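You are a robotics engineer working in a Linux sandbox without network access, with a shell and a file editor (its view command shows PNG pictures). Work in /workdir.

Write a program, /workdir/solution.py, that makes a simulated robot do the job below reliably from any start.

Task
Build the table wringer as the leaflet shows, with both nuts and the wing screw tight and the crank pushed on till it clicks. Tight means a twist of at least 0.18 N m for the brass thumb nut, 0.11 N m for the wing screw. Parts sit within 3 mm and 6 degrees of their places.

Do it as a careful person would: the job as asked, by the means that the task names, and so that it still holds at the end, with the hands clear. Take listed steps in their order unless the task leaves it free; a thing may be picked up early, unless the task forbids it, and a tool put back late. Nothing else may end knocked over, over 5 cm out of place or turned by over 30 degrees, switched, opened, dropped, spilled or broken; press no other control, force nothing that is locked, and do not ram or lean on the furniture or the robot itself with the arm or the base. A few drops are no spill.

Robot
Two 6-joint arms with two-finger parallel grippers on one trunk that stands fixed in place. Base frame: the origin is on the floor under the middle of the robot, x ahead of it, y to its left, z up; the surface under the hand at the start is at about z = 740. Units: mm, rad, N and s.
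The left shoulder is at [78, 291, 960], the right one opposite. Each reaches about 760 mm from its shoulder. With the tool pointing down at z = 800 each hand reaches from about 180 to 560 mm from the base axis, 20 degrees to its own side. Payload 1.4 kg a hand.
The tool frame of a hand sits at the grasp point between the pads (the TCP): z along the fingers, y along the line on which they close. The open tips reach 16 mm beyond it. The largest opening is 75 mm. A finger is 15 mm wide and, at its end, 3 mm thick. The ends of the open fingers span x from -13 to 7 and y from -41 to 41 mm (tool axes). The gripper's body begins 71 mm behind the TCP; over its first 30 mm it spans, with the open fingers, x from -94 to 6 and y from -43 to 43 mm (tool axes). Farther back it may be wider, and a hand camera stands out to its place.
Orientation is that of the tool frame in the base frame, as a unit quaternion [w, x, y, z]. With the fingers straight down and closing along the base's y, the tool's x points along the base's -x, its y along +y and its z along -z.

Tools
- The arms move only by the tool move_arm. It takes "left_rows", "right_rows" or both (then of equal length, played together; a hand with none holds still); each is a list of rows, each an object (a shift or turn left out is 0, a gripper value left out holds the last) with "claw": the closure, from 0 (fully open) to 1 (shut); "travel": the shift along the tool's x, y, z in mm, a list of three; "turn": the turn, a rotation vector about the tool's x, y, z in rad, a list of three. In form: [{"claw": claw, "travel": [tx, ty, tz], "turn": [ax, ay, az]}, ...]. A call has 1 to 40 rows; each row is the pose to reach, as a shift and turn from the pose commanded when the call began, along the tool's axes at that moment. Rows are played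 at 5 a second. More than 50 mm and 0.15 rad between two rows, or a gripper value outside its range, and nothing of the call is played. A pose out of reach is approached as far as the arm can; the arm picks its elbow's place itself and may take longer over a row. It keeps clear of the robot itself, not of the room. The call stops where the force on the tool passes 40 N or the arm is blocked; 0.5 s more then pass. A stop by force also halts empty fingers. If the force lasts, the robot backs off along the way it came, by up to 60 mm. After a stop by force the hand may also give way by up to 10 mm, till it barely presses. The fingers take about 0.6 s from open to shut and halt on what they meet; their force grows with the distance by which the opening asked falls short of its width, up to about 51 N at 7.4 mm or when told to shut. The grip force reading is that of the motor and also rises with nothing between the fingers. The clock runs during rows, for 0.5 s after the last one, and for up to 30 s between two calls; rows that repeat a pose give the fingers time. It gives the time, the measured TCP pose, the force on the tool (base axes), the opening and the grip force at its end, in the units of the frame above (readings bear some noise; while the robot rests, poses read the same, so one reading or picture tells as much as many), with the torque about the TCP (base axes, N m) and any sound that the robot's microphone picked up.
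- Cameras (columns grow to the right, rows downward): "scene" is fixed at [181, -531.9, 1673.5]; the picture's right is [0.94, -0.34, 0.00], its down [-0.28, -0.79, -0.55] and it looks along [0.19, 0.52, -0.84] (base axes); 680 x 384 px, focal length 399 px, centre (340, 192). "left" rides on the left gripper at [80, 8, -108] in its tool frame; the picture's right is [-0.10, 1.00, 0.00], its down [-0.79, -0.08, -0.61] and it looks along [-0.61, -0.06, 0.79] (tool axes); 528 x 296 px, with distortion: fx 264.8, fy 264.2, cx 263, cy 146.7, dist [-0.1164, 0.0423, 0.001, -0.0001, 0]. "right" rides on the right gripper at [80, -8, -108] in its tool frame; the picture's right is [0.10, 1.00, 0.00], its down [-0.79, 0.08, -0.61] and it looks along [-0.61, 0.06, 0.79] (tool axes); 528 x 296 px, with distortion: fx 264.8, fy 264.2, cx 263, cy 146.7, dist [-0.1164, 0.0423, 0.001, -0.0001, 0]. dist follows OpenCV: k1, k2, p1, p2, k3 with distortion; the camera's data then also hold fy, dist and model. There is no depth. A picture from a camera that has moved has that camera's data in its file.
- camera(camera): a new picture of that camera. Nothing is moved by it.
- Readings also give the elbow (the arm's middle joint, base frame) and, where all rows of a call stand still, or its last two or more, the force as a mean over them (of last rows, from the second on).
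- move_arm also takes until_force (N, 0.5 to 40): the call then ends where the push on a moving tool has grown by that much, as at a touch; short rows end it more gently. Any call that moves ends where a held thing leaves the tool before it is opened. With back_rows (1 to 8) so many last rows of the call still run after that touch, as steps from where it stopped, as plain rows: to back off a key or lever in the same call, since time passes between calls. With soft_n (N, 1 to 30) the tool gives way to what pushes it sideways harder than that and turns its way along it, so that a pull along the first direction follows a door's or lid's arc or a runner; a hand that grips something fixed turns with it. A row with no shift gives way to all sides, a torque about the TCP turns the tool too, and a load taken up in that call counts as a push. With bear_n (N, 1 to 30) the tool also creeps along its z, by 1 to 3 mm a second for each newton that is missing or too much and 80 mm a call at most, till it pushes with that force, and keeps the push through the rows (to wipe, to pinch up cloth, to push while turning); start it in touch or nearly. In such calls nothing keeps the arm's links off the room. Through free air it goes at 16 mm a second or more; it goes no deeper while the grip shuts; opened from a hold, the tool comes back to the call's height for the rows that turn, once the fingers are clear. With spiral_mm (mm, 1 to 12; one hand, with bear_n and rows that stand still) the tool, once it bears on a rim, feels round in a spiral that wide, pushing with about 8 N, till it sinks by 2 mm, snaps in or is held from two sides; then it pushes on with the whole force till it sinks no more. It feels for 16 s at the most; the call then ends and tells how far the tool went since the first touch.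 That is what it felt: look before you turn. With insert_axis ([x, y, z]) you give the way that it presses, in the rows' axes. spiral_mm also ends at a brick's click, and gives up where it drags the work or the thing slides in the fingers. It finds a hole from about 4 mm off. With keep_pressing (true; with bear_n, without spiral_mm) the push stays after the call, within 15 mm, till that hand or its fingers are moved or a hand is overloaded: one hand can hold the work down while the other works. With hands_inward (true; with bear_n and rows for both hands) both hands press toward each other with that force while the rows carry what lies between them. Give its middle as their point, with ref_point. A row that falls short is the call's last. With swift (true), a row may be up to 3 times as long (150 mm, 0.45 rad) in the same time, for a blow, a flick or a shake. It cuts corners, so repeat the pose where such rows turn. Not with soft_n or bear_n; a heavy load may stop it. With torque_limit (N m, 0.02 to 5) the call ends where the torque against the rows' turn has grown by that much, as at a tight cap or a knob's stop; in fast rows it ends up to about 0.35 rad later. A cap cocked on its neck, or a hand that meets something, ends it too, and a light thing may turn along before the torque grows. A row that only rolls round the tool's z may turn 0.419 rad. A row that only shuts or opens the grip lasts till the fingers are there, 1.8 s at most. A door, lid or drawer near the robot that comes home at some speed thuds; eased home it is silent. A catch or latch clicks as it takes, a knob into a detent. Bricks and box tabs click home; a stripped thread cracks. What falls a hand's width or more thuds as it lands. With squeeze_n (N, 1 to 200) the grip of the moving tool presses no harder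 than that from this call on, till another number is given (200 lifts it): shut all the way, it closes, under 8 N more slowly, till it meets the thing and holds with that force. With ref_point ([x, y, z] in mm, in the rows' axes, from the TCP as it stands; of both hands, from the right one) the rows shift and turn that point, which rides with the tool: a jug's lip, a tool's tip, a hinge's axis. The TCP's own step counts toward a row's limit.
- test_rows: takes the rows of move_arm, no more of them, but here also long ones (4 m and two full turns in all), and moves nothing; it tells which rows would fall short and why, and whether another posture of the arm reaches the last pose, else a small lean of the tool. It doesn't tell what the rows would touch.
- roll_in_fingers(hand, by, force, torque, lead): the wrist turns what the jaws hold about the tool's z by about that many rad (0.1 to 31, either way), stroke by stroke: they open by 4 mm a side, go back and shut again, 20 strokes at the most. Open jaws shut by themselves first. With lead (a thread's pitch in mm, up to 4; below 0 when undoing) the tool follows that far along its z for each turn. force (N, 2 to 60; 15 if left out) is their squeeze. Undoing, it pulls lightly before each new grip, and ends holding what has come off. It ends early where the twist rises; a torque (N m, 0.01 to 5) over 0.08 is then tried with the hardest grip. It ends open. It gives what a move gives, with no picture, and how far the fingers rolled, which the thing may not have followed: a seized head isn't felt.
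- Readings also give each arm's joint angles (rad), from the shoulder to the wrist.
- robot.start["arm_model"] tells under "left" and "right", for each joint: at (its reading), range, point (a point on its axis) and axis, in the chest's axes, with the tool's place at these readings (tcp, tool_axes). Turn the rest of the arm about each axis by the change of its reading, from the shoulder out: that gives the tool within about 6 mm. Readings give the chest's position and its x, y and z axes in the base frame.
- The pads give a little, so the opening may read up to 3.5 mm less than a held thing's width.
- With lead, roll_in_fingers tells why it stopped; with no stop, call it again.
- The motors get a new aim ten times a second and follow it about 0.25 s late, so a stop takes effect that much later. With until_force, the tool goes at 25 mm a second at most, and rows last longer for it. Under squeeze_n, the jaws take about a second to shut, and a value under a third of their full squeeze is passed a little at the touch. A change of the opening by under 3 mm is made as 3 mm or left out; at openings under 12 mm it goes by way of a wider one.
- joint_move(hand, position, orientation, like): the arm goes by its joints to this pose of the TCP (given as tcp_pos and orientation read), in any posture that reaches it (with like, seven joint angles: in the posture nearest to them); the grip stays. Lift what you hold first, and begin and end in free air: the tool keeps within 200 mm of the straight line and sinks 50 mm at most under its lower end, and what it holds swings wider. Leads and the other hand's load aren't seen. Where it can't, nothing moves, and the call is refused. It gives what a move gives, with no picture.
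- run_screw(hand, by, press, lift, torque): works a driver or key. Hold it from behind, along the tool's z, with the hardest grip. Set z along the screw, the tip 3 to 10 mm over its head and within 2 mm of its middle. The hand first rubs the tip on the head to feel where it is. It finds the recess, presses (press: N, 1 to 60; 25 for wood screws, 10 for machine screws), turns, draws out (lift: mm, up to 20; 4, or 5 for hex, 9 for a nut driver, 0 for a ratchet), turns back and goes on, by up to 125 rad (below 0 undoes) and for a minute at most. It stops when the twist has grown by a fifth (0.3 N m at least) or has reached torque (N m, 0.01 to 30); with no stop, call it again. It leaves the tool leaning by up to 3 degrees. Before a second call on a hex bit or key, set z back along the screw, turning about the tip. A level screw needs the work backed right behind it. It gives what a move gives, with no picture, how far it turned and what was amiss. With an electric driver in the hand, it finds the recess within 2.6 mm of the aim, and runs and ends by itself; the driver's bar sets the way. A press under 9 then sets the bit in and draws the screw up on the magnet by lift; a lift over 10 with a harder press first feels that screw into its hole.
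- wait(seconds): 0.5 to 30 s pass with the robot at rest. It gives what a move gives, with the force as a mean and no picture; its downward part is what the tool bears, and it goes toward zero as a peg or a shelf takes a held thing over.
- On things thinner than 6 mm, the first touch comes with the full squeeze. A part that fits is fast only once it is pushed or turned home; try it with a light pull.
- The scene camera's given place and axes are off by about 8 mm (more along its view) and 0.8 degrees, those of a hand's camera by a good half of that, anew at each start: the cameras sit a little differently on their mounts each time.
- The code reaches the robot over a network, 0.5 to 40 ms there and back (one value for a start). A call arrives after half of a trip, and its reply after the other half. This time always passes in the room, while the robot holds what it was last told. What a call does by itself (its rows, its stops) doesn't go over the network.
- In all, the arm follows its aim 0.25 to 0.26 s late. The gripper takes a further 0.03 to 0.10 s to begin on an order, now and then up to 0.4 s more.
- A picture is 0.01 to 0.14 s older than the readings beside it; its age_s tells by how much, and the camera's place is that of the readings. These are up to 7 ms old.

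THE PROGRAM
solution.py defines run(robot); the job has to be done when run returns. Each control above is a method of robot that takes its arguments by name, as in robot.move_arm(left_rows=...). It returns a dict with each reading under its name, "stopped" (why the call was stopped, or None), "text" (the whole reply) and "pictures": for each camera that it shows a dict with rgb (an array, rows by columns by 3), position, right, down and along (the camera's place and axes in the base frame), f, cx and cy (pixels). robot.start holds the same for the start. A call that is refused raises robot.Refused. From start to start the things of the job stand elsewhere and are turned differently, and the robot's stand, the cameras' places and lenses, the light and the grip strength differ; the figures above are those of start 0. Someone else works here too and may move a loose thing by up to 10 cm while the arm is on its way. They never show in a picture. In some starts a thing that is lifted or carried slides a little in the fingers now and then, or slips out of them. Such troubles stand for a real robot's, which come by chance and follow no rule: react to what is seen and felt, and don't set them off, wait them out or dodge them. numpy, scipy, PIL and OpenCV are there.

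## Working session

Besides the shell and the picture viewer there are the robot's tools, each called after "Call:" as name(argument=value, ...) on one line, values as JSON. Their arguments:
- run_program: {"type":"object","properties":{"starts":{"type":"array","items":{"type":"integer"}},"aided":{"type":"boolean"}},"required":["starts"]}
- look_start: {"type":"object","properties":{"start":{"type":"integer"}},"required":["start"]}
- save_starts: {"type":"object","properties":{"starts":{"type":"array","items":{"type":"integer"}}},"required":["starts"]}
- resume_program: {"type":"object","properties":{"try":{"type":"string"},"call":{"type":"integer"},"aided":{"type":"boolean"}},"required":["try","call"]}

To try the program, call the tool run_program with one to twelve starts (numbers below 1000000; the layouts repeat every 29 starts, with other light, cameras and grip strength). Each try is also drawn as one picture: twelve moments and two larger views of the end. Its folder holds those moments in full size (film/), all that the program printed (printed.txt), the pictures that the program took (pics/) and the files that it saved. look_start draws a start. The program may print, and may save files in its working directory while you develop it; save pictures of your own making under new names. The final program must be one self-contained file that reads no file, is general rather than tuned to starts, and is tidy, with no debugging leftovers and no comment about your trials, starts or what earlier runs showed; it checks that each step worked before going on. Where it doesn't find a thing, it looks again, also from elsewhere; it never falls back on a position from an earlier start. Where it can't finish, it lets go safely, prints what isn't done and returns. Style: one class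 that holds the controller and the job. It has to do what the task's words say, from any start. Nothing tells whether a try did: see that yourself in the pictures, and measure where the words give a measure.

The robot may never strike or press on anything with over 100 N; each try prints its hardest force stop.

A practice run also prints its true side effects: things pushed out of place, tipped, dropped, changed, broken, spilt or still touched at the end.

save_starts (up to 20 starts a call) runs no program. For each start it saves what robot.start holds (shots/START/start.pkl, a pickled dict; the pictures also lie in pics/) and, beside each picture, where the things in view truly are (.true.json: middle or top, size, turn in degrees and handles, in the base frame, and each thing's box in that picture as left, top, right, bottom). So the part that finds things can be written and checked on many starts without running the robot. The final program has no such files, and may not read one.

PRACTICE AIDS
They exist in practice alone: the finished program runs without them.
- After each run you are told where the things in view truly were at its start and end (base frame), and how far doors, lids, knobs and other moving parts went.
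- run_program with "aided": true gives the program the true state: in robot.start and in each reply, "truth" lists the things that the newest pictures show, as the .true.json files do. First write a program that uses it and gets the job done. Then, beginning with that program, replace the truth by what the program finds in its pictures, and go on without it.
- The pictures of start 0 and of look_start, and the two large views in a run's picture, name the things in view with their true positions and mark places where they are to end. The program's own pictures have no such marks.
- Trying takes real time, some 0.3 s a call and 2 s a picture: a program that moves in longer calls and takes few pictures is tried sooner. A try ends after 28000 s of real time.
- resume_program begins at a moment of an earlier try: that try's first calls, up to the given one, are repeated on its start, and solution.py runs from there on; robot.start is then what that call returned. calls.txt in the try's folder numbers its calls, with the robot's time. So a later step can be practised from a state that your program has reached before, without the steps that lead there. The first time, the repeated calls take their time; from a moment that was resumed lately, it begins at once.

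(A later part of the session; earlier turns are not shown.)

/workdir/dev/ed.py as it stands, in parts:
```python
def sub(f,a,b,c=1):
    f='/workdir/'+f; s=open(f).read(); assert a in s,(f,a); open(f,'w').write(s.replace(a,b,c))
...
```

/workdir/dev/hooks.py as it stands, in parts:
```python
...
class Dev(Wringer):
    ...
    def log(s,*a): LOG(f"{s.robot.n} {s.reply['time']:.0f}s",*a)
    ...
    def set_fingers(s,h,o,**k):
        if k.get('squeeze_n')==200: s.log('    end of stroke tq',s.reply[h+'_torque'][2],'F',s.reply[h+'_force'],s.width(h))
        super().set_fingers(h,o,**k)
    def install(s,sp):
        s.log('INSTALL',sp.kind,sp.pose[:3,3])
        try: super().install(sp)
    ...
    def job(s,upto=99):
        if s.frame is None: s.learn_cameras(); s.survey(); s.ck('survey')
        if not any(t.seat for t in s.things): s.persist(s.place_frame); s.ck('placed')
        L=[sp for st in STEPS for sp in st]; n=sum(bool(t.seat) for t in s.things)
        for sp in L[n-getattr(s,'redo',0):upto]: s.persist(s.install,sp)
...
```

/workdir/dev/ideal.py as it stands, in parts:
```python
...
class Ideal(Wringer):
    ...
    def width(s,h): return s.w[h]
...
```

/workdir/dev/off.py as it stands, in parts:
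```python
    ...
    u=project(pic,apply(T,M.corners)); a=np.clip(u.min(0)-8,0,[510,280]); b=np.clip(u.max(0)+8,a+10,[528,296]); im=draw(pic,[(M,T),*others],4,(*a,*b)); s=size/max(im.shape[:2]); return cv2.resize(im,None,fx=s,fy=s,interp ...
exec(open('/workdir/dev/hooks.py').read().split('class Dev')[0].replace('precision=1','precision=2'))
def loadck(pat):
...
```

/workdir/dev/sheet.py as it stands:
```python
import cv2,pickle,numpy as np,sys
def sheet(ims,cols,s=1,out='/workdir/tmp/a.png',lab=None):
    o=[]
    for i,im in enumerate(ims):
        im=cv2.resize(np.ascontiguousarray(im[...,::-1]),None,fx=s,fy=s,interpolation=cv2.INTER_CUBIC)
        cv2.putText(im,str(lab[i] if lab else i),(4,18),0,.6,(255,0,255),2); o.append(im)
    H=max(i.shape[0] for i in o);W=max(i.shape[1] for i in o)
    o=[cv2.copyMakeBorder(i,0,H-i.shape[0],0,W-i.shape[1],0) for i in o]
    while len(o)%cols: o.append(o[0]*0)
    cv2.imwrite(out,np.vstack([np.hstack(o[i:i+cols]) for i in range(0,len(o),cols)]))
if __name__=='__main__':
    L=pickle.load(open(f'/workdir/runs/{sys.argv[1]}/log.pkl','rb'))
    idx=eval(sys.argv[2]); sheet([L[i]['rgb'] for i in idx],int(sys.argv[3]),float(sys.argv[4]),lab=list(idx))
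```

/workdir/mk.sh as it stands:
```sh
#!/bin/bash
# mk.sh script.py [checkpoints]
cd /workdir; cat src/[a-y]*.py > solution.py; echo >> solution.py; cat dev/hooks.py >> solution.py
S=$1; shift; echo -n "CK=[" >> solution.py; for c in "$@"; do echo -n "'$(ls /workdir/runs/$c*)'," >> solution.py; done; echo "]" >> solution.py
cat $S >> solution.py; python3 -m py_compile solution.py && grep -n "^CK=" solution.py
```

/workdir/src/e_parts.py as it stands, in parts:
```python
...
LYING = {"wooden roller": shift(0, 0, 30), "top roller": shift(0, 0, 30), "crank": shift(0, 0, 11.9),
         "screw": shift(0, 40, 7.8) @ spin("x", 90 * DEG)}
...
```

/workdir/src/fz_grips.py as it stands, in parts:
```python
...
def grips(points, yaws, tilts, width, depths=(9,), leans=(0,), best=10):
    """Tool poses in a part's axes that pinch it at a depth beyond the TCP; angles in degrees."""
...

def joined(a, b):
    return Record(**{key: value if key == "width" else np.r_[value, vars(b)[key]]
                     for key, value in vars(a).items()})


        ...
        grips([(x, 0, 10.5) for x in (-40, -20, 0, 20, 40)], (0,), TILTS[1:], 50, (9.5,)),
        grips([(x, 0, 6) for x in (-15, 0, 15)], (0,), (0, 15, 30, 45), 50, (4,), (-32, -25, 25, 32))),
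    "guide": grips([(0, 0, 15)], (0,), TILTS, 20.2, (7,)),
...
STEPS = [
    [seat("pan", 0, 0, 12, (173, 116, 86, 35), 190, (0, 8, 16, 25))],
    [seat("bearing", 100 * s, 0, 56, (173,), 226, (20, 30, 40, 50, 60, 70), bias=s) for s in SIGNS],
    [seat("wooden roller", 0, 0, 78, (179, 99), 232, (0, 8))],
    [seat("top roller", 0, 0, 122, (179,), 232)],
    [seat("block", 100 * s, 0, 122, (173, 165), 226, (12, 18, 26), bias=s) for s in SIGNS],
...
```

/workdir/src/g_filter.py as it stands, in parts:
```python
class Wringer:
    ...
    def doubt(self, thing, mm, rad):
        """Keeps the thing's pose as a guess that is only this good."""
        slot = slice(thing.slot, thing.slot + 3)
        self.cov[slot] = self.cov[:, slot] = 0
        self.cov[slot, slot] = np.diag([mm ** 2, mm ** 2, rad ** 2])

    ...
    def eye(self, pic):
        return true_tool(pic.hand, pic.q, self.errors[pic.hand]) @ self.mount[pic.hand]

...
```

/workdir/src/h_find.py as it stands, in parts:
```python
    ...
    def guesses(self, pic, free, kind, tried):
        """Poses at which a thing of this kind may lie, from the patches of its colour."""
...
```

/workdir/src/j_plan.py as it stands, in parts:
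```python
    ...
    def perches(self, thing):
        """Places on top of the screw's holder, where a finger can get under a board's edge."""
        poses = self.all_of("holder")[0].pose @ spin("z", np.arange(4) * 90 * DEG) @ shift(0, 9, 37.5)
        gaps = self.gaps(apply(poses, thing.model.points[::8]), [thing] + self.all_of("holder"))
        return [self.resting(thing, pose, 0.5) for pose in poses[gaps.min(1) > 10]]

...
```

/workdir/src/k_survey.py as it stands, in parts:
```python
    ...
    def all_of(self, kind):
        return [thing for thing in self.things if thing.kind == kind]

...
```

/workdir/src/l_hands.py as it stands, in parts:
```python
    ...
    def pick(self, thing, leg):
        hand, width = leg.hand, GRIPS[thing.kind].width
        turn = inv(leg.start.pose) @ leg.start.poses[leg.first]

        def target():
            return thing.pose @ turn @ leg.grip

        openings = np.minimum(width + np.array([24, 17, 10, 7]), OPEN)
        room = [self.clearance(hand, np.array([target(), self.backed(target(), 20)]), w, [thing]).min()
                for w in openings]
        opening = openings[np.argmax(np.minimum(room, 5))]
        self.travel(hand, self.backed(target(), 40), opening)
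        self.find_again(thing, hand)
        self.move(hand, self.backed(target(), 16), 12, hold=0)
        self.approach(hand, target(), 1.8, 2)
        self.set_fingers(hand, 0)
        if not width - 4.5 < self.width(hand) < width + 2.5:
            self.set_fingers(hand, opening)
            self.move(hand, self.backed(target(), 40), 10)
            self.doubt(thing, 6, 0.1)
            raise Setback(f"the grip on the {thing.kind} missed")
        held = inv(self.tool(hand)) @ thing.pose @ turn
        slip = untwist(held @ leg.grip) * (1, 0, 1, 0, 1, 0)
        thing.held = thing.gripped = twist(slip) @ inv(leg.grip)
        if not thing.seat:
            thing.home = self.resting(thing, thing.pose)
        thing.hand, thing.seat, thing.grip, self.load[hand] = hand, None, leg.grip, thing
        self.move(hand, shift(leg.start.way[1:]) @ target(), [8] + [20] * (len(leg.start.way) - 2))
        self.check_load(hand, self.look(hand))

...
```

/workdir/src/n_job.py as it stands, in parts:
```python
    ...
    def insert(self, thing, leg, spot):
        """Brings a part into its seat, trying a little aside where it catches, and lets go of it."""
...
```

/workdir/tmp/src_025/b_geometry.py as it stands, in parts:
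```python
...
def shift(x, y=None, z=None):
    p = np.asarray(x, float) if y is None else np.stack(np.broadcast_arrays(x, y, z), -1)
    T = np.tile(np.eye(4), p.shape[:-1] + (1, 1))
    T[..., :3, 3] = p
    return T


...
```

```bash
cd /workdir; cat src/g_filter.py src/h_find.py src/k_survey.py
```

```text
class Wringer:
    """The controller of both arms, and the job."""

    def __init__(self, robot):
        self.robot, self.reply = robot, robot.start
        count = len(ARM_SPREAD)
        self.cov = np.diag(np.tile(ARM_SPREAD ** 2, 2))
        self.arm_slot = {"left": slice(0, count), "right": slice(count, 2 * count)}
        self.errors = {hand: ARM_USUAL.copy() for hand in HANDS}
        self.seen_at = {hand: np.zeros(6) for hand in HANDS}
        self.order = {hand: self.reading(hand) for hand in HANDS}
        self.opening = dict.fromkeys(HANDS, OPEN)
        self.load = dict.fromkeys(HANDS)
        self.mount, self.given, self.lens = {}, {}, {}
        self.things, self.frame, self.table = [], None, None
        self.random = np.random.default_rng(0)

    # -- what is known: the errors of the arms and the places of the things --------------------

    def add_thing(self, kind, pose, spread=(8.0, 0.1)):
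        thing = thing_at(kind, pose)
        thing.slot = len(self.cov)
        self.cov = np.pad(self.cov, (0, 3))
        self.things.append(thing)
        self.doubt(thing, *spread)
        return thing

    def doubt(self, thing, mm, rad):
        """Keeps the thing's pose as a guess that is only this good."""
        slot = slice(thing.slot, thing.slot + 3)
        self.cov[slot] = self.cov[:, slot] = 0
        self.cov[slot, slot] = np.diag([mm ** 2, mm ** 2, rad ** 2])

    def follows(self, things):
        """How the filter's state changes when these things shift and turn with the frame."""
        G = np.zeros((len(self.cov), 3))
        for thing in things:
            x, y = (thing.pose - self.frame.pose)[:2, 3]
            G[thing.slot:thing.slot + 3] = (1, 0, -y), (0, 1, x), (0, 0, 1)
        return G

    def loosen(self, thing, mm, rad):
        """Allows for a thing having moved a little; the frame takes its parts along."""
        if thing is self.frame:
            G = self.follows([t for t in self.things if t.seat or t is thing])
        else:
            G = np.eye(len(self.cov))[:, thing.slot:thing.slot + 3]
        self.cov += G * np.square((mm, mm, rad)) @ G.T

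    def attach(self, thing, spot, pose):
        """From now on a part's place is known as well as the frame's, but for its play."""
        thing.seat, thing.pose = spot, pose
        self.doubt(thing, 0, 0)
        A = np.eye(len(self.cov))
        A[:, self.frame.slot:self.frame.slot + 3] += self.follows([thing])
        self.cov = A @ self.cov @ A.T
        self.loosen(thing, 0.8, 0.8 / thing.model.radius)

    def forget_local(self, hand, q):
        """The local part of an arm's error holds only near the posture where it was seen."""
        keep = np.exp(-norm(q - self.seen_at[hand]) / 0.5)
        self.seen_at[hand] = q
        rows = np.arange(len(self.cov))[self.arm_slot[hand]][LOCAL]
        self.errors[hand][LOCAL] *= keep
        self.cov[rows] *= keep
        self.cov[:, rows] *= keep
        self.cov[rows, rows] += (1 - keep ** 2) * ARM_SPREAD[LOCAL] ** 2

    def eye(self, pic):
        return true_tool(pic.hand, pic.q, self.errors[pic.hand]) @ self.mount[pic.hand]

    def expect(self, pic, thing):
        """The thing's pose in the camera's axes, and its derivative by the filter's state."""
        self.forget_local(pic.hand, pic.q)
        nudges = 1e-3 * ARM_SPREAD
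        errors = self.errors[pic.hand] + np.r_[[0 * nudges], np.diag(nudges)]
        T = inv(true_tool(pic.hand, pic.q, errors) @ self.mount[pic.hand]) @ thing.pose
        H = np.zeros((6, len(self.cov)))
        H[:, self.arm_slot[pic.hand]] = untwist(inv(T[0]) @ T[1:]).T / nudges
        H[:3, thing.slot:thing.slot + 2] = thing.pose[:2, :3].T
        H[3:, thing.slot + 2] = thing.pose[2, :3]
        return T[0], H

    def occluders(self, pic, thing):
        back = inv(self.eye(pic))
        others = [(o.model, back @ o.pose) for o in self.things
                  if o is not thing and not o.hand and not o.lost]
        load = self.load[pic.hand]
        if load and load is not thing:
            others.append((load.model, inv(self.mount[pic.hand]) @ load.held))
        return others

    def measure(self, pic, thing, start=None, least=0.55):
        """Fits a resting thing in a picture; a good fit goes into the filter."""
        expected, H = self.expect(pic, thing)
        sight = inv(expected)[:3, 3] - thing.model.middle
        floor = np.diag([0.12 ** 2] * 3 + [(0.08 * DEG) ** 2] * 3) + thing.model.slack
        floor[:3, :3] += np.outer(sight, sight) * 0.003 ** 2
        spread = H @ self.cov @ H.T + floor
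        blur = np.sqrt(np.trace(spread[:3, :3]) + np.trace(spread[3:, 3:]) * thing.model.radius ** 2 / 3)
        reach = np.clip(1.5 * blur * pic.focal[0] / norm(sight), 3, 10 if start is None else 6)
        reaches = [r for r in (reach, 0.55 * reach) if r > 2.5] + [2.5]
        fit = fit_edges(pic, thing.model, expected, spread, self.occluders(pic, thing), start, reaches)
        miss = untwist(inv(expected) @ fit.T)
        fit.surprise = miss @ np.linalg.solve(spread, miss)
        fit.good = fit.share >= least and fit.count >= 12 and fit.surprise < 60
        if fit.good:
            damp = np.linalg.inv(2 * np.eye(6) + fit.info @ floor)
            info, pull = damp @ fit.info, damp @ (fit.info + np.linalg.inv(spread)) @ miss
            gain = self.cov @ H.T @ np.linalg.inv(np.eye(6) + info @ (spread - floor))
            self.cov -= gain @ info @ H @ self.cov
            self.cov = (self.cov + self.cov.T) / 2
            self.correct(gain @ pull)
        return fit

    def correct(self, change):
        for hand in HANDS:
            self.errors[hand] += change[self.arm_slot[hand]]
        for thing in self.things:
            dx, dy, turn = change[thing.slot:thing.slot + 3]
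            thing.pose = shift(dx, dy, 0) @ about(thing.pose[:3, 3], spin("z", turn)) @ thing.pose

    # -- finding things by their colours and shapes ---------------------------------------------

    def on_level(self, pic, pixels, z):
        """The points at height z that pixels show."""
        eye = self.eye(pic)
        rays = ray(pic, pixels) @ eye[:3, :3].T
        return eye[:3, 3] + rays * (z - eye[2, 3]) / np.minimum(rays[..., 2:], -1e-3)

    def free_pixels(self, pic, but=None):
        """The pixels that neither the hand nor a known thing explains."""
        if pic.odds is None:
            coarse = np.stack(np.meshgrid(*(np.arange(4, n, 8) for n in pic.size)), -1)
            points = self.on_level(pic, coarse, TABLE)
            inside = (abs(points[..., 0] - 470) < 230) & (abs(points[..., 1]) < 560)
            ground = cv2.resize(inside.astype("u1"), tuple(pic.size), interpolation=cv2.INTER_NEAREST)
            pic.odds = colour_odds(pic, (ground > 0) & ~pic.hidden)
        taken = np.zeros(pic.hidden.shape, "u1")
        for model, T in self.occluders(pic, but):
            if but is None or (model is not SHAPES["cradle"] and norm(apply(T, model.middle)) < norm(
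                    apply(inv(self.eye(pic)) @ but.pose, but.model.middle)) + 30):
                image, origin = paint(pic, model, T)
                taken |= cut_out((image >= 0).astype("u1"), -origin, taken.shape)
        return (~pic.hidden & (cv2.dilate(taken, np.ones((3, 3))) == 0)).astype("f4")

    def slide(self, pic, free, kind, poses, window):
        """The best of some poses, moved along the table to where the thing's colours are."""
        model, eye = SHAPES[kind], self.eye(pic)
        matches = [match_colours(pic, free, model, inv(eye) @ pose, window) for pose in poses]
        best = int(np.argmax([m.gain for m in matches]))
        match, middle = matches[best], apply(poses[best], model.middle)
        target = self.on_level(pic, project(pic, apply(match.T, model.middle)), middle[2])
        match.pose = shift(target - middle) @ poses[best]
        return match

    def guesses(self, pic, free, kind, tried):
        """Poses at which a thing of this kind may lie, from the patches of its colour."""
        model, folds, eye = SHAPES[kind], FOLDS.get(kind, 2), self.eye(pic)
        lying = LYING.get(kind, np.eye(4))
        middle = apply(lying, model.middle)
        stuff = "hole" if kind == "collar" else model.stuffs[0]
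        mask = ((pic.odds[stuff] > 0.3) & (free > 0)).astype("u1")
        if kind != "collar":
            mask = cv2.morphologyEx(mask, cv2.MORPH_CLOSE, np.ones((3 if model.radius < 200 else 15,) * 2))
        _, _, stats, centres = cv2.connectedComponentsWithStats(mask)
        for area, centre in zip(stats[1:, cv2.CC_STAT_AREA], centres[1:]):
            point = self.on_level(pic, centre, TABLE + 0.6 * middle[2])
            if area < 6 or not (110 < point[0] < 900 and abs(point[1]) < 760):
                continue
            place = shift(point[0], point[1], TABLE)
            image, _ = paint(pic, model, inv(eye) @ place @ shift(-middle * (1, 1, 0)) @ lying)
            ratio = area / max((model.stuffs[image] == stuff).sum(), 1)
            if not 0.2 < ratio < (8 if kind == "collar" else 3) or any(
                    norm(point[:2] - old) < 0.35 * model.radius for old in tried):
                continue
            step = np.clip(10 / model.radius, 10 * DEG, 20 * DEG)
            yaws = np.arange(0, 2 * np.pi / folds - 0.01, step) if folds else np.zeros(1)
            if kind == "leaflet":
                yaws = np.arange(-2, 3) * step
            scale = pic.focal[0] / norm(point - eye[:3, 3])
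            match = self.slide(pic, free, kind, place @ spin("z", yaws) @ shift(-middle * (1, 1, 0))
                               @ lying, int(0.6 * model.radius * scale) + 3)
            for turns in ((-0.5, 0, 0.5), (-0.25, 0, 0.25)) if folds else ():
                poses = about(apply(match.pose, model.middle), spin("z", np.multiply(turns, step)))
                match = self.slide(pic, free, kind, poses @ match.pose, 6)
            if match.colour > (0 if kind == "collar" else 0.25) and match.sight > 0.3:
                if match.sight > 0.85:
                    tried.append(point[:2])
                yield match.pose

    def judge(self, kind, pose, views):
        """How well a thing at this pose agrees with all pictures, and a bettered pose."""
        model, merits, weights, poses = SHAPES[kind], [], [], []
        for pic, free in views:
            back = inv(self.eye(pic))
            middle = apply(back @ pose, model.middle)
            if middle[2] < 50 or (abs(project(pic, middle) - pic.centre) > pic.centre + 60).any():
                continue
            scale = pic.focal[0] / norm(middle)
            match = self.slide(pic, free, kind, [pose], int(8 * scale) + 2)
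            if match.sight < (0.7 if model.radius < 40 else 0.3):
                continue
            R = pose[:3, :3]
            spread = model.slack.copy()
            spread[:3, :3] += R.T @ np.diag([9, 9, 0.5]) @ R
            spread[3:, 3:] += R.T @ np.diag([3e-5, 3e-5, 0.01]) @ R
            fit = fit_edges(pic, model, back @ match.pose, spread, self.occluders(pic, None),
                            reaches=(2.5,) if model.radius < 40 else (5, 2.5))
            merits.append(fit.share + 0.3 * min(match.colour + 0.6 * (kind == "collar"), 1.3))
            weights.append((scale * match.sight) ** 3)
            turn = yaw_of(inv(back) @ fit.T @ inv(pose))
            centre = apply(inv(back) @ fit.T, model.middle)
            poses.append(shift((centre - apply(pose, model.middle)) * (1, 1, 0))
                         @ about(apply(pose, model.middle), spin("z", turn)) @ pose)
        if not merits:
            return 0, pose
        best = np.argmax(np.multiply(merits, weights))
        return (np.dot(merits, weights) + 0.6 * 0.03) / (sum(weights) + 0.03), poses[best]

    def find(self, wanted, pics, thorough):
        """Looks for things ({kind: number}) in pictures; gives (kind, pose) of those it finds."""
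        views = [(pic, self.free_pixels(pic)) for pic in pics]
        rated = []
        for kind in wanted:
            tried, judged = [], []
            for pose in [pose for view in views
                         for pose in self.guesses(*view, kind, [] if thorough else tried)]:
                if not any(self.same(kind, pose, old, 6, 0.15) for old in judged):
                    judged.append(pose)
                    rated.append((*self.judge(kind, pose, views), kind))
        found = []
        for merit, pose, kind in sorted(rated, key=lambda r: -r[0]):
            middle = apply(pose, SHAPES[kind].middle)
            others = found + [(t.kind, t.pose) for t in self.things if not (t.hand or t.lost)]
            crowded = any(distance(SHAPES[k], apply(inv(T), [middle]))[0] < 7
                          or (k == kind and norm(middle - apply(T, SHAPES[k].middle)) < 25)
                          for k, T in others if k != "cradle" or "roller" not in kind)
            if (merit > (0.85 if SHAPES[kind].radius < 60 else 0.7) and not crowded
                    and sum(k == kind for k, _ in found) < wanted[kind]):
                found.append((kind, pose))
        return found

    @staticmethod
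    def same(kind, A, B, mm, rad):
        folds = FOLDS.get(kind, 2)
        turn = wrap(yaw_of(A @ inv(B)), 2 * np.pi / folds) if folds else 0
        return norm(A[:3, 3] - B[:3, 3]) < mm and abs(turn) < rad

    def locate(self, pic, thing, least=0.55, insist=False):
        """Measures a thing; where its place in the picture is unsure, its colours lead the way."""
        expected, H = self.expect(pic, thing)
        middle = apply(expected, thing.model.middle)
        if middle[2] < 30 or not in_view(pic, apply(expected, thing.model.points[::5])).any():
            return Record(good=False, count=0, share=0)
        sigma = np.sqrt(np.trace(H[:3] @ self.cov @ H[:3].T)) * pic.focal[0] / norm(middle)
        start = None
        if sigma > 3:
            free, start = self.free_pixels(pic, thing), expected
            for window in (int(min(2.5 * sigma, 70)), 6):
                start = match_colours(pic, free, thing.model, start, window).T
        fit = self.measure(pic, thing, start, least)
        if not fit.good and fit.count and insist:
            x, y, turn = grid(*[np.arange(-9, 9.1, 1.5)] * 2, np.arange(-6, 6.1, 2) / thing.model.radius)
            motions = inv(thing.pose) @ shift(x, y, 0) @ about(thing.pose[:3, 3], spin("z", turn))
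            spread = np.diag([1] * 3 + [1e-4] * 3) + thing.model.slack
            start = seek(pic, thing.model, expected, motions @ thing.pose, spread,
                         self.occluders(pic, thing)).T
            self.loosen(thing, 3, 2 / thing.model.radius)
            fit = self.measure(pic, thing, start, least - 0.13)
        return fit

    # -- looking round --------------------------------------------------------------------------

    def learn_cameras(self):
        """Finds how each camera sits on its hand, from pictures of the fingers."""
        rows = {}
        for hand in HANDS:
            goal = pointing(hand, *VIEWS[0])
            steps = untwist(inv(self.order[hand]) @ between(self.order[hand], goal, 12))
            rows[hand + "_rows"] = [{"travel": v[:3].tolist(), "turn": v[3:].tolist()} for v in steps]
            self.order[hand] = goal
        self.call("move_arm", **rows)
        shots = {hand: [] for hand in HANDS}
        for opening in (50, 25, 5):
            rows = [{"claw": 1 - opening / OPEN}] * 2
            self.call("move_arm", left_rows=rows, right_rows=rows)
            for hand in HANDS:
                pic = picture(self.robot.camera(camera=hand)["pictures"][hand])
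                shots[hand].append((pic, self.width(hand), inv(self.reading(hand)) @ pic.given))
                self.opening[hand] = opening
        for hand in HANDS:
            given = np.array([shot[2] for shot in shots[hand]])
            self.given[hand] = given[0] @ twist(np.median(untwist(inv(given[0]) @ given), 0))
            self.mount[hand] = fit_mount(hand, [shot[:2] for shot in shots[hand]])[0]
            self.lens[hand] = shots[hand][0][0]

    def survey(self):
        """Finds the frame and all the other things."""
        pics = []
        for hand in HANDS:
            for view in VIEWS:
                self.go(hand, pointing(hand, *view))
                pics.append(self.look(hand))
            self.go(hand, PARKED[hand])
        self.find_frame(pics)
        self.collect(pics)
        self.comb(np.exp(-((CELLS[:, 1] - self.frame.pose[1, 3] + 100) / 520) ** 4), pics, 14)
        self.table = np.array([self.table_edge(pics, side * DEG) for side in (90, 180, 270)])

    def table_edge(self, pics, side):
        """The first straight step in colour beyond the things on one side, as a plane."""
        corners = np.concatenate([apply(t.pose, t.model.corners) for t in self.things])
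        turns = spin("z", side + np.arange(-4, 5) * DEG)
        local = apply(inv(turns), corners[corners[:, 0] < 650])
        out = local[..., 0].max(1)[:, None] + np.arange(-16, 320, 4)
        lengthwise = np.linspace(local[4, :, 1].min(), local[4, :, 1].max(), 16)
        points = np.stack(np.broadcast_arrays(out[..., None], lengthwise, TABLE), -1)
        steps = []
        for pic in pics:
            seen = apply(inv(self.eye(pic)) @ turns[:, None], points)
            tone = np.log(sample(pic.rgb, project(pic, seen)) + 8)
            tone[~in_view(pic, seen)] = np.nan
            steps.append(tone[:, 4:] - tone[:, :-4])
        steps = np.ma.masked_invalid(np.concatenate(steps, 2))
        size = np.ma.median(abs(steps).max(-1), 2).filled(0) * (steps.count(2)[..., 0] > 8)
        first = np.argmax(size.max(0) > 0.22)
        size = (size * (size > 0.22))[:, first:first + 14]
        k, far = np.unravel_index(size.argmax(), size.shape)
        return np.r_[turns[k, :2, 0], 12 - out[k, first + far + 2]]

    def find_frame(self, pics):
        model, found = SHAPES["frame"], []
        for pic in pics:
            for pose in self.guesses(pic, self.free_pixels(pic), "frame", []):
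                fit = fit_edges(pic, model, inv(self.eye(pic)) @ pose,
                                np.diag([225] * 3 + [0.0025, 0.0025, 0.01]), reaches=(8, 5, 3, 2.5))
                found.append(((fit.share - 0.7) * fit.count, pose, pic))
        found = sorted((f for f in found if f[0] > 0), key=lambda f: -f[0])
        if not found:
            raise Setback("the frame is not to be seen")
        self.frame = self.add_thing("frame", found[0][1], (25, 0.12))
        left = list({id(pic): pic for pic in [f[2] for f in found] + pics}.values())
        for rounds in range(2):
            left = [pic for pic in left if not self.locate(pic, self.frame, 0.65).good]
            self.face(self.frame, pics)

    def face(self, thing, pics):
        """Turns a thing end for end if the pictures agree better with that."""
        poses = thing.pose @ HALF_TURNS
        votes = np.zeros(2)
        for pic, k in product(pics, (0, 1)):
            fit = fit_edges(pic, thing.model, inv(self.eye(pic)) @ poses[k],
                            np.diag([1] * 3 + [1e-4] * 3), self.occluders(pic, thing), reaches=(2.5,))
            votes[k] += (fit.share - 0.6) * fit.count
        thing.pose = poses[votes.argmax()]

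    def missing(self, group):
        counts = {kind: count - sum(t.kind == kind and not t.lost for t in self.things)
                  for kind, count in group.items()}
        return {kind: count for kind, count in counts.items() if count > 0}

    def collect(self, pics):
        """Takes in those of the missing things that these pictures show."""
        for thorough, group in product((False, True) if len(pics) > 1 else (True,), GROUPS):
            wanted = self.missing(group)
            for kind, pose in self.find(wanted, pics, thorough) if wanted else ():
                thing = next((t for t in self.things if t.kind == kind and t.lost), None)
                thing = thing or self.add_thing(kind, pose)
                thing.pose, thing.lost, thing.seat = pose, False, None
                self.doubt(thing, 6, 0.08)
                for pic in pics:
                    self.locate(pic, thing, 0.7)
                if kind == "wooden roller":
                    self.face(thing, pics)
        rollers = [t for t in self.things if "roller" in t.kind]
        if len(rollers) == 2 and not self.all_of("cradle"):
            x, y, _ = (rollers[0].pose[:3, 3] + rollers[1].pose[:3, 3]) / 2
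            cradle = self.add_thing("cradle", flat(x, y, yaw_of(rollers[0].pose)), (4, 0.03))
            for pic in pics:
                self.locate(pic, cradle, 0.6)
            for roller in rollers:
                x, y, z = apply(inv(cradle.pose), roller.pose[:3, 3])
                turn = np.pi * (abs(yaw_of(inv(cradle.pose) @ roller.pose)) > 1.5)
                roller.pose = cradle.pose @ shift(x, 41 * np.sign(y), z) @ spin("z", turn)
                self.doubt(roller, 2, 0.02)

    def all_of(self, kind):
        return [thing for thing in self.things if thing.kind == kind]

    def sight(self, hand, eyes, points, exact=True):
        """How closely cameras at these poses see each of some points; 0 where it is hidden."""
        lens = self.lens[hand]
        lens.hidden = hand_mask(lens, self.mount[hand], self.opening[hand])
        seen = apply(inv(eyes), points)
        inner = (abs(project(lens, seen) - lens.centre) < lens.centre - 22).all(-1)
        near = np.minimum(260 / norm(seen), 1.3) ** 2 * (in_view(lens, seen) & inner)
        for eye, row in zip(eyes, near) if exact else ():
            for thing in self.things:
                if not (thing.hand or thing.lost) and thing.model.radius > 60 and row.any():
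                    back, shown = inv(thing.pose), np.flatnonzero(row)
                    start = apply(back, eye[:3, 3])
                    rays = apply(back, points[shown]) - start
                    row[shown] *= (1 - cast(thing.model, start, rays)[0]) * norm(rays) < 3
        return near

    def viewpoint(self, points, weights, hands=HANDS):
        """The hand and the pose from which some points are seen best."""
        best, count = (0, None, None), 500
        for hand in hands:
            targets = points[self.random.choice(len(points), count, p=weights / weights.sum())]
            yaw, tilt, lean, away = self.random.uniform((-2, -0.3, -0.4, 190), (2, 0.9, 0.4, 380),
                                                        (count, 4)).T
            heading = np.arctan2(*(targets - shoulder(hand))[:, 1::-1].T)
            turns = (spin("z", heading) @ spin("y", -tilt) @ spin("x", lean) @ spin("z", yaw) @ DOWN)
            line = self.mount[hand][:3, 3] + np.outer(away, (-0.42, 0, 0.91))
            tools = shift(targets) @ turns @ shift(-line)
            tools = tools[self.reach(hand, tools) > 0.12]
            effort = 1 + norm(tools[:, :3, 3] - self.tool(hand)[:3, 3]) / 1500
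            merit = self.sight(hand, tools @ self.mount[hand], points, False) @ weights / effort
            order = np.argsort(-merit)[:60]
            if len(order):
                order = order[self.clearance(hand, tools[order], self.opening[hand], alone=True) > 25][:16]
            for k in order:
                merit = self.sight(hand, tools[[k]] @ self.mount[hand], points)[0] @ weights / effort[k]
                best = max(best, (merit, hand, tools[k]), key=lambda b: b[0])
        return best[1:]

    def comb(self, weights, pics, tries):
        """Takes more pictures of the likely cells of the table till no part is missing."""
        def discount(pic):
            weights[:] *= np.exp(-2.5 * self.sight(pic.hand, self.eye(pic)[None], CELLS)[0])

        weights *= self.gaps(CELLS[None])[0] > 8
        for pic in pics:
            discount(pic)
        for _ in range(tries):
            if not any(map(self.missing, GROUPS[1:])):
                return
            hand, tool = self.viewpoint(CELLS, weights)
            if hand:
                self.travel(hand, tool, 5)
                pics = pics[-16:] + [self.look(hand)]
                self.anchor(pics[-1])
                self.collect(pics[-1:])
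                discount(pics[-1])

    def anchor(self, pic):
        """Corrects the arm's errors by the frame and its beam; tells whether either shows."""
        marks = [self.frame] + [thing for thing in self.all_of("beam") if thing.seat]
        return any([self.locate(pic, thing, 0.6).good for thing in marks])
```

```bash
cd /workdir; cat src/e_parts.py; grep -n "^def \|^[A-Z_]* =" src/f_picture.py src/d_shapes.py; sed -n '/^def seek/,/^def [a-z_]*(/p' src/f_picture.py
```

```text
# ---------------------------------------------------------------------------------------------
# The wringer. Its x runs along the rollers to the crank, its front is at -y. The origin of each
# part is in the middle of its underside; that of a roller, crank or screw is on its axis.

SIGNS = (1, -1)
STUDS = ((100.0, -16.5), (-100.0, 16.5))
PIN_X, PIN_Y = 60.0, 57.6


def frame_shape():
    pieces = [box(-124.6, 115, -69.3, 69.3, 1, 12, "green"),
              prism([(-24, 12), (24, 12), (14, 97.7), (-14, 97.7)], "x", -123, -119.4, "red")]
    for stud in STUDS:
        pieces += [rod(stud, "z", 173, 213.5, 3.7, "steel"),
                   rod(stud, "z", 213.5, 217.5, 3.7, "steel", 2.2)]
    for s in SIGNS:
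        pieces.append(prism([(-49.3, 12), (49.3, 12), (26.6, 56), (-26.6, 56)], "x",
                            s * 92.5, s * 107.5, "green"))
        for t in SIGNS:
            pin, tip = (s * PIN_X, t * PIN_Y), 91.5 if t > 0 else 110.5
            post = [(t * 6.9, 56), (t * 26.6, 56), (t * 26.6, 173), (t * 10.8, 173), (t * 6.9, 167.3)]
            pieces += [prism(post, "x", s * 92.5, s * 107.5, "green"),
                       rod(pin, "z", 12, 86, 5.6, "green"), rod(pin, "z", 86, tip, 4, "steel"),
                       rod(pin, "z", tip, tip + 5.4, 4, "steel", 2.8)]
    return solid(pieces, 4)


def slider_shape(x, y, core, prongs, stuff):
    """A bearing or pressure block: a core between two flanges, each with two prongs."""
    pieces = [box(-8.95, 8.95, -5.55, 5.55, *core, stuff)]
    for s in SIGNS:
        pieces.append(box(s * 8.95, s * x, -y, y, *core, stuff))
        pieces += [box(s * 8.95, s * x, t * 7.25, t * y, *prongs, stuff) for t in SIGNS]
    return solid(pieces, 1.5)


def pan_shape():
    floor = [(s * x, t * y) for s, t, order in ((1, 1, 1), (-1, 1, -1), (-1, -1, 1), (1, -1, -1))
             for x, y in ((88.8, 45), (84, 49.9))[::order]]
    pieces = [prism(floor, "z", 0, 2, "white")]
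    for s in SIGNS:
        for low, high, stuff in ((0, 19.9, "wall"), (19.9, 20, "rim")):
            pieces += [box(-84, 84, s * 47.2, s * 49.9, low, high, stuff),
                       box(s * 86.1, s * 88.8, -45, 45, low, high, stuff)]
    return solid(pieces, 4)


def roller_shape(long_end, stuff):
    return solid([rod((0, 0), "x", -85.4, 85.4, 22, stuff), rod((0, 0), "x", -115.6, -85.4, 6, "steel"),
                  rod((0, 0), "x", 85.4, long_end, 6, "steel")])


def spring_shape():
    bow = ((0, 20.6), (20, 19.2), (45, 13.6), (80, 8.3), (117.8, 8.3))
    pieces = [box(s * 115.3, s * 117.8, -6, 6, 0, 5.8, "blue") for s in SIGNS]
    pieces += [prism([(s * a, b), (s * c, d), (s * c, d - 2.5), (s * a, b - 2.5)], "y", -6, 6, "blue")
               for s in SIGNS for (a, b), (c, d) in zip(bow, bow[1:])]
    return solid(pieces)


def screw_shape():
    wing = [(s * x, z) for s in SIGNS
            for x, z in ((22.3, 44), (24.5, 46.2), (24.5, 57), (22.3, 59.2))[::s]]
    return solid([prism(wing, "y", -3.8, 3.8, "black"), rod((0, 0), "z", 40, 57.5, 7.8, "black"),
                  rod((0, 0), "z", 2, 40, 3.85, "steel"), rod((0, 0), "z", 0, 2, 2.3, "steel", 3.85)],
                 1.5, rocking=5 * DEG)


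def crank_shape():
    return solid([rod((0, 0), "x", 0, 21.4, 11.7, "red"), rod((0, 0), "x", -0.02, 0.01, 6.9, "hole"),
                  box(12.1, 18.4, 9, 65.7, -7.6, 7.6, "red"),
                  rod((60, 0), "x", 18.4, 25.3, 5, "beech", 12), rod((60, 0), "x", 25.3, 65.5, 12, "beech"),
                  rod((60, 0), "x", 65.5, 68.2, 12, "beech", 10.5)], 2)


SHAPES = {
    "frame": frame_shape(),
    "pan": pan_shape(),
    "bearing": slider_shape(12.6, 14, (0, 15.8), (15.8, 21.3), "brass"),
    "wooden roller": roller_shape(137, "beech"),
    "top roller": roller_shape(115.6, "white"),
    "block": slider_shape(12.4, 13.6, (7.3, 25.9), (0, 7.3), "black"),
    "spring": spring_shape(),
    "beam": solid([box(-114, 114, -27, 27, 0, 16, "red"), rod((0, 0), "z", 16, 20.1, 10.4, "brass"),
                   hole((0, 0), 20.1, 4.45)] + [hole(stud, 16, 4.45) for stud in STUDS]),
    "collar": solid([rod((0, 0), "z", 0, 12, 9.5, "steel"), hole((0, 0), 12, 4.3)], 1.5),
    "nut": solid([rod((0, 0), "z", 5.2, 17, 13.35, "brass"), hole((0, 0), 17, 4.15)], 1.5),
    "screw": screw_shape(),
    "board": solid([box(-80, 80, -25, 25, 0, 12, "wood")]
                   + [hole((s * PIN_X, 0), 12, 4.7) for s in SIGNS]),
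    "guide": solid([rod((0, 0), "z", 0, 22, 10.1, "yellow"), hole((0, 0), 22, 4.4)], 1.5),
    "crank": crank_shape(),
    "holder": solid([box(-21.7, 21.7, -21.7, 21.7, 0, 37.5, "wood"), hole((0, 0), 37.5, 4.85)], 2),
    "cradle": solid([box(-82, 82, -72, 72, 0, 8, "wood")]
                    + [box(-75, 75, s * y - 3, s * y + 3, 8, 15, "wood")
                       for s in SIGNS for y in (21, 61)], 4),
    "leaflet": solid([prism([(0, 5), (150, 265), (152, 264), (2, 4)], "y", -224, 224, "paper")], 8),
}
# How a thing lies on the table, where it does not stand on its origin.
LYING = {"wooden roller": shift(0, 0, 30), "top roller": shift(0, 0, 30), "crank": shift(0, 0, 11.9),
         "screw": shift(0, 40, 7.8) @ spin("x", 90 * DEG)}
# Into how many like sectors a turn about the vertical divides; 0 for round things.
FOLDS = {"frame": 1, "wooden roller": 1, "screw": 1, "crank": 1, "leaflet": 1, "holder": 4,
         "collar": 0, "nut": 0, "guide": 0}


src/f_picture.py:4:def picture(raw):
src/f_picture.py:15:def project(pic, points):
src/f_picture.py:25:def ray(pic, pixels):
src/f_picture.py:33:def sample(image, pixels):
src/f_picture.py:40:def in_view(pic, points):
src/f_picture.py:49:def hand_mask(pic, mount, width):
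src/f_picture.py:62:def visible_edges(pic, model, T, others=()):
src/f_picture.py:99:def colour_steps(pic, edges, reach):
src/f_picture.py:115:def edge_jacobian(pic, T, edges):
src/f_picture.py:123:def fit_edges(pic, model, expected, spread, others=(), start=None, reaches=(4, 2.5)):
src/f_picture.py:149:def seek(pic, model, T, motions, spread, others=()):
src/f_picture.py:167:FINGER_EDGES = (((6.55, 2.7, 15.7), (6.56, 7.5, -11.5), 8, 1),
src/f_picture.py:174:def finger_edges(pic, mounts, width):
src/f_picture.py:187:def fit_mount(hand, shots):
src/f_picture.py:226:COLOURS = {
src/f_picture.py:242:def colour_odds(pic, ground):
src/f_picture.py:275:def paint(pic, model, T, border=0):
src/f_picture.py:300:def cut_out(image, origin, shape):
src/f_picture.py:306:def match_colours(pic, free, model, T, window):
src/d_shapes.py:4:AXES = {"z": np.eye(3), "x": np.array([[0, 0, 1.0], [1, 0, 0], [0, 1, 0]]),
src/d_shapes.py:8:def prism(outline, axis, low, high, stuff):
src/d_shapes.py:20:def box(x0, x1, y0, y1, z0, z1, stuff):
src/d_shapes.py:24:def rod(centre, axis, low, high, radius, stuff, end_radius=None):
src/d_shapes.py:37:def hole(centre, z, radius):
src/d_shapes.py:41:def along(a, b, step):
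src/d_shapes.py:48:def solid(pieces, step=3.0, rocking=0.0):
src/d_shapes.py:69:def edge_points(model, eye):
src/d_shapes.py:82:def cast(model, eye, rays):
src/d_shapes.py:101:FAR = 64.0
src/d_shapes.py:104:def distance(model, points):
def seek(pic, model, T, motions, spread, others=()):
    """The best fit of a model that may have made any of some motions, in its own axes."""
    edges = visible_edges(pic, model, T, others)
    if len(edges.points) < 8:
        return fit_edges(pic, model, T, spread, others)
    points = apply(T @ motions, edges.points)
    pixels, aside, fits = project(pic, points), 1.5 * edges.normals, []
    step = norm(sample(pic.rgb, pixels + aside) - sample(pic.rgb, pixels - aside))
    score = (np.minimum(step, 40) * in_view(pic, points)) @ edges.weights
    for _ in range(3):
        best = score.argmax()
        fits.append(fit_edges(pic, model, T @ motions[best], spread, others))
        score[norm(pixels - pixels[best]).mean(1) < 4] = 0
    return max(fits, key=lambda fit: fit.share * min(fit.count / edges.weights.sum() + 0.3, 1))


# The edges of a finger that its own camera sees: both ends (x, y beyond the pad, z), the number
# of points, and on which side the finger lies.
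FINGER_EDGES = (((6.55, 2.7, 15.7), (6.56, 7.5, -11.5), 8, 1),
                ((6.56, 7.5, -11.5), (6.76, 23.1, -49.3), 14, 1),
                ((6.3, 0.1, 15.7), (-4.4, 0.1, 15.6), 4, -1),
                ((-4.4, 0.1, 15.6), (-17.0, 0.1, 1.7), 8, -1),
                ((-17.0, 0.1, 1.7), (-40.4, 1.7, -24.3), 10, -1))


def finger_edges(pic, mounts, width):
```

```bash
cd /workdir; export OMP_NUM_THREADS=1; cat dev/ed.py; PYTHONPATH=dev python3 - <<'E'
from ed import *
sub('fz_grips','''def joined(a, b):
    return Record(**{key: value if key == "width" else np.r_[value, vars(b)[key]]
                     for key, value in vars(a).items()})
''','''def joined(*sets):
    return Record(width=sets[0].width, **{key: np.concatenate([vars(one)[key] for one in sets])
                                          for key in ("poses", "tilts", "leans", "costs")})
''')
sub('fz_grips','''        grips([(x, 0, 6) for x in (-15, 0, 15)], (0,), (0, 15, 30, 45), 50, (4,), (-32, -25, 25, 32))),''',
'''        *(grips([(x, 0, 6) for x in (-15, 0, 15)], (0,), (0, 15, 30, 45), 50, (depth,), (-lean, lean))
          for lean, depth in ((25, 2), (32, -1)))),''')
sub('j_plan','shift(0, 9, 37.5)','shift(0, 12, 37.5)')
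sub('l_hands','self.doubt(thing, 6, 0.1)','self.doubt(thing, 12, 0.15)')
E
cat dev/ideal.py | head -70; cat dev/allideal.sh
```

```text
def sub(f,a,b,c=1):
    f='/workdir/'+f; s=open(f).read(); assert a in s,(f,a); open(f,'w').write(s.replace(a,b,c))
def cut(f,a,b,new):
    f='/workdir/'+f; s=open(f).read(); i=s.index(a); j=s.index(b,i) if b else len(s); open(f,'w').write(s[:i]+new+s[j:])
"""the job's planning on an ideal robot"""
from off import *
class Ideal(Wringer):
    T=0;N=0;V=True
    def say(s,*a):
        if s.V: print(f'{s.T:.0f}s cpu{time.process_time():.0f}',*a,flush=True)
    def reading(s,h): return s.order[h]
    def width(s,h): return s.w[h]
    def play(s,h,orders,opening=None,hold=2,**o):
        orders=list(orders); v=untwist(inv(np.array([s.order[h]]+orders[:-1]))@np.array(orders))
        if not o.get('swift'): assert norm(v[:,:3]).max()<50 and norm(v[:,3:]).max()<.15,v
        m=inverse(h,np.array(orders))[1].min()
        if m<0: s.say('OUT OF REACH',m,sys._getframe(2).f_code.co_name)
        s.order[h]=orders[-1]; s.T+=.2*(len(orders)+hold)+.5; s.N+=1
        if opening is not None: s.opening[h]=opening; s.w[h]=max(opening,s.expect_w); s.T+=.5
        return True
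    def look(s,h): return Record(hand=h)
    def locate(s,*a,**k): return Record(good=True,share=1,count=99)
    def check_load(s,*a,**k): return Record(good=True,share=1,count=99)
    def pick(s,th,leg):
        s.expect_w=GRIPS[th.kind].width; s.picks+=1; return super().pick(th,leg)
    def swing(s,e,a,h,g,w):
        s.expect_w=w; s.say('swing',e,round(a/DEG),h,w); s.swings+=1; super().swing(e,a,h,g,w); s.say('  frame',s.frame.pose[:2,3].round(),round(yaw_of(s.frame.pose)/DEG))
    def plan(s,th,goal):
        try: L=super().plan(th,goal)
        except Setback:
            a=s.rate(th,s.resting(th,th.pose)); b=s.rate(th,s.resting(th,th.pose),False)
            near=sorted((round(float(norm((o.pose-th.pose)[:2,3]))),o.kind) for o in s.things if o is not th)[:2]
            print('  FAIL',th.kind,'at',th.pose[:3,3].round(),round(yaw_of(th.pose)/DEG),'start',a.rated.min(1),'reach only',b.rated.min(1),'goal',goal.rated.min(1),near,'frame',s.frame.pose[:2,3].round(),round(yaw_of(s.frame.pose)/DEG)); raise
        g=GRIPS[th.kind]; o=''
        for l in L:
            k=norm((g.poses-l.grip).reshape(-1,16)).argmin(); o+=f' [{l.hand} {l.cost:.1f} t{g.tilts[k]} l{g.leans[k]} -> {l.end.poses[l.last][:3,3].round()}]'
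        s.say('plan',th.kind,th.pose[:2,3].round(),o); return L
    def walks(s,b):
        t=time.time(); W=super().walks(b); s.say('walks',len(W),f'{time.time()-t:.1f}s',*[(round(w.cost,1),[(int(e),round(a/DEG)) for e,a in w.swings],[t.kind for t in w.in_way],w.pose[:2,3].round(),round(yaw_of(w.pose)/DEG)) for w in W[:1]]); return W
def ideal(pat):
    s=loadck(pat); s.__class__=Ideal; s.w=dict(s.opening); s.expect_w=0; s.picks=s.swings=0; s.reply={'stopped':None,'left_force':[0,0,0],'right_force':[0,0,0]}
    for t in s.things: t.__dict__.setdefault('sits',bool(t.seat))
    return s
def gauge(s,pic,th,h): return h[0]*th.seat.axis
Ideal.gauge=gauge
def collect(s,pics):
    for t in s.things: t.lost=False
Ideal.collect=collect
def tug(s,th):
    s.expect_w=20; p=th.pose; s.picks+=1
    try: Wringer.tug(s,th)
    except Setback: print('  FAIL tug',th.kind,p[:2,3].round(),round(yaw_of(p)/DEG),'frame',s.frame.pose[:2,3].round(),round(yaw_of(s.frame.pose)/DEG)); raise
    print('  tug',th.kind,p[:2,3].round(),th.pose[:2,3].round(),flush=True)
Ideal.tug=tug
def tighten(s,th,sp):
    w=s.turning(th,sp); s.say('  turning',w and (w.hand,round(w.arc/DEG),round(w.merit))); th.pose=s.frame.pose@sp.pose
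Ideal.tighten=tighten
def whole(pat,V=True):
    s=ideal(pat); s.V=V; s.place_frame(); s.say('placed',s.picks,s.swings); p=s.picks
    for sp in [sp for st in STEPS for sp in st]: s.install(sp)
    s.V=True; s.say(pat,'done picks',p,s.picks,'swings',s.swings,'calls',s.N,s.frame.pose[:2,3].round(),round(yaw_of(s.frame.pose)/DEG))
if __name__=='__main__':
    for p in sys.argv[2:]:
        try: whole(p,int(sys.argv[1]))
        except Setback as e: print(p,'SETBACK',e,flush=True)
#!/bin/bash
cd /workdir/dev; export OMP_NUM_THREADS=1
printf '%s\n' "$@" | xargs -P2 -I{} sh -c 'python3 ideal.py 0 {} 2>&1 | cut -c1-230 | tail -8 > ../tmp/ideal_$(echo {} | tr / _).txt'
for p in "$@"; do cat ../tmp/ideal_$(echo $p | tr / _).txt; doneTraceback (most recent call last):
  File "<stdin>", line 2, in <module>
  File "/workdir/dev/ed.py", line 2, in sub
    f='/workdir/'+f; s=open(f).read(); assert a in s,(f,a); open(f,'w').write(s.replace(a,b,c))
                       ~~~~^^^
FileNotFoundError: [Errno 2] No such file or directory: '/workdir/fz_grips'
```

```bash
cd /workdir; export OMP_NUM_THREADS=1; cat > dev/ed.py <<'E'
import os
def _f(f): return '/workdir/'+f if '/' in f else f'/workdir/src/{f}.py'
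def sub(f,a,b,c=1):
    f=_f(f); s=open(f).read(); assert a in s,(f,a); open(f,'w').write(s.replace(a,b,c))
def cut(f,a,b,new):
    f=_f(f); s=open(f).read(); i=s.index(a); j=s.index(b,i) if b else len(s); open(f,'w').write(s[:i]+new+s[j:])
E
PYTHONPATH=dev python3 - <<'E'
from ed import *
sub('fz_grips','''def joined(a, b):
    return Record(**{key: value if key == "width" else np.r_[value, vars(b)[key]]
                     for key, value in vars(a).items()})
''','''def joined(*sets):
    return Record(width=sets[0].width, **{key: np.concatenate([vars(one)[key] for one in sets])
                                          for key in ("poses", "tilts", "leans", "costs")})
''')
sub('fz_grips','''        grips([(x, 0, 6) for x in (-15, 0, 15)], (0,), (0, 15, 30, 45), 50, (4,), (-32, -25, 25, 32))),''',
'''        *(grips([(x, 0, 6) for x in (-15, 0, 15)], (0,), (0, 15, 30, 45), 50, (depth,), (-lean, lean))
          for lean, depth in ((25, 2), (32, -1)))),''')
sub('j_plan','shift(0, 9, 37.5)','shift(0, 12, 37.5)')
sub('l_hands','self.doubt(thing, 6, 0.1)','self.doubt(thing, 12, 0.15)')
sub('h_find','def guesses(self, pic, free, kind, tried):','def guesses(self, pic, free, kind, lying, tried):')
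sub('h_find','''        lying = LYING.get(kind, np.eye(4))
        middle''','''        middle''')
sub('h_find','''            tried, judged = [], []
            for pose in [pose for view in views
                         for pose in self.guesses(*view, kind, [] if thorough else tried)]:
''','''            tried, judged, rests = [], [], [LYING.get(kind, np.eye(4))]
            if any(thing.lost for thing in self.all_of(kind)):
                rests += OTHER_RESTS.get(kind, [])
            for pose in [pose for view, lying in product(views, rests)
                         for pose in self.guesses(*view, kind, lying, [] if thorough else tried)]:
''')
sub('h_find','''for k, T in others if k != "cradle" or "roller" not in kind)''','''for k, T in others if k != SUPPORTS.get(kind))''')
sub('k_survey','"frame", []):','"frame", np.eye(4), []):')
sub('e_parts','''# Into how many''','''OTHER_RESTS = {"board": [shift(0, 0, 37.5)]}
SUPPORTS = {"wooden roller": "cradle", "top roller": "cradle", "board": "holder"}
# Into how many''')
sub('dev/hooks.py','''        super().set_fingers(h,o,**k)
''','''        super().set_fingers(h,o,**k)
        if o==0 and not k: s.log('  shut',s.width(h),s.reply[h+'_force'])
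''')
E
cat > dev/s11.py <<'E'
def script(s): s.job(22)
E
python3 - <<'E'
import sys; sys.path.insert(0,'/workdir/dev')
from off import *
print([(i,sp.kind) for i,sp in enumerate(sp for st in STEPS for sp in st)])
E
cat dev/off.py | head -30; dev/allideal.sh 023_start58/ck 023_start60/ck 023_start61/ck 023_start63/ck
```

```text
[(0, 'pan'), (1, 'bearing'), (2, 'bearing'), (3, 'wooden roller'), (4, 'top roller'), (5, 'block'), (6, 'block'), (7, 'spring'), (8, 'beam'), (9, 'collar'), (10, 'collar'), (11, 'nut'), (12, 'nut'), (13, 'screw'), (14, 'board'), (15, 'board'), (16, 'guide'), (17, 'guide'), (18, 'crank')]
"""offline helpers"""
import sys,pickle,glob,time,json; sys.path.insert(0,'/workdir/dev')
exec(''.join(open(f).read() for f in sorted(glob.glob('/workdir/src/[a-y]*.py'))))
from sheet import sheet
np.set_printoptions(suppress=True,precision=2,linewidth=200)
def qpose(r,h):
    w,x,y,z=r[h+'_orientation']; T=shift(r[h+'_tcp_pos']); T[:3,:3]=Rotation.from_quat([x,y,z,w]).as_matrix(); return T
def blank():
    return Wringer(Record(start={k:v for h in HANDS for k,v in ((h+'_tcp_pos',PARKED[h][:3,3]),(h+'_orientation',np.roll(Rotation.from_matrix(PARKED[h][:3,:3]).as_quat(),1)),(h+'_width',75))}))
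def offline(L,fing=None):
    s=blank()
    P=[]
    for h in HANDS:
        S=[p for p in L if p['cam']==h]
        m=np.array([inv(qpose(p['read'],h))@picture(p).given for p in S]); s.given[h]=m[0]@twist(np.median(untwist(inv(m[0])@m),0))
        s.mount[h],q=fit_mount(h,[(picture(p),p['read'][h+'_width']) for p in S[:8]])
    for p in L:
        if p['cam']=='scene': P.append(None); continue
        h=p['cam']; pic=picture(p); pic.hand=h; pic.q=inverse(h,pic.given@inv(s.given[h]))[0]; pic.hidden=hand_mask(pic,s.mount[h],p['read'][h+'_width']); pic.tag=p['tag']; pic.raw=p; P.append(pic)
    return s,P
def draw(pic,items,s=3,box=None,gam=.7,mask=False):
    im=(255*(pic.rgb/255.)**gam).astype('u1')
    if mask: im[cv2.morphologyEx(pic.hidden.astype('u1'),cv2.MORPH_GRADIENT,np.ones((2,2)))>0]=(0,255,0)
    im=cv2.resize(im,None,fx=s,fy=s,interpolation=cv2.INTER_CUBIC)
    for i,(M,T) in enumerate(items):
        E=visible_edges(pic,M,T,[o for j,o in enumerate(items) if j!=i])
        for u in E.pixels: cv2.circle(im,tuple((((u+.5)*s-.5)*16).astype(int)),int(5*s),(255,0,255) if i%2==0 else (0,255,255),-1,cv2.LINE_AA,4)
    if box is not None: im=im[int(max(box[1],0)*s):int(box[3]*s),int(max(box[0],0)*s):int(box[2]*s)]
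    return im
def crop(pic,M,T,size=330,others=()):
  tug board [ 605. -165.] [ 489. -134.]
973s cpu43 023_start58/ck done picks 3 30 swings 2 calls 570 [372. 133.] 54
889s cpu51 023_start60/ck done picks 2 24 swings 3 calls 522 [396.  87.] -158
1058s cpu149 023_start61/ck done picks 5 29 swings 5 calls 594 [409.  30.] -155
  tug guide [ 705. -113.] [ 502. -167.]
965s cpu45 023_start63/ck done picks 3 29 swings 2 calls 563 [382. 157.] 57
```

```bash
cd /workdir; echo "def script(s): s.job(18)" > dev/s11.py; ./mk.sh dev/s11.py 027_start58/ck0922 025_start60/ck0763 025_start63/ck0809
```

```text
2558:CK=['/workdir/runs/027_start58/ck0922_board.pkl','/workdir/runs/025_start60/ck0763_nut.pkl','/workdir/runs/025_start63/ck0809_nut.pkl',]
```

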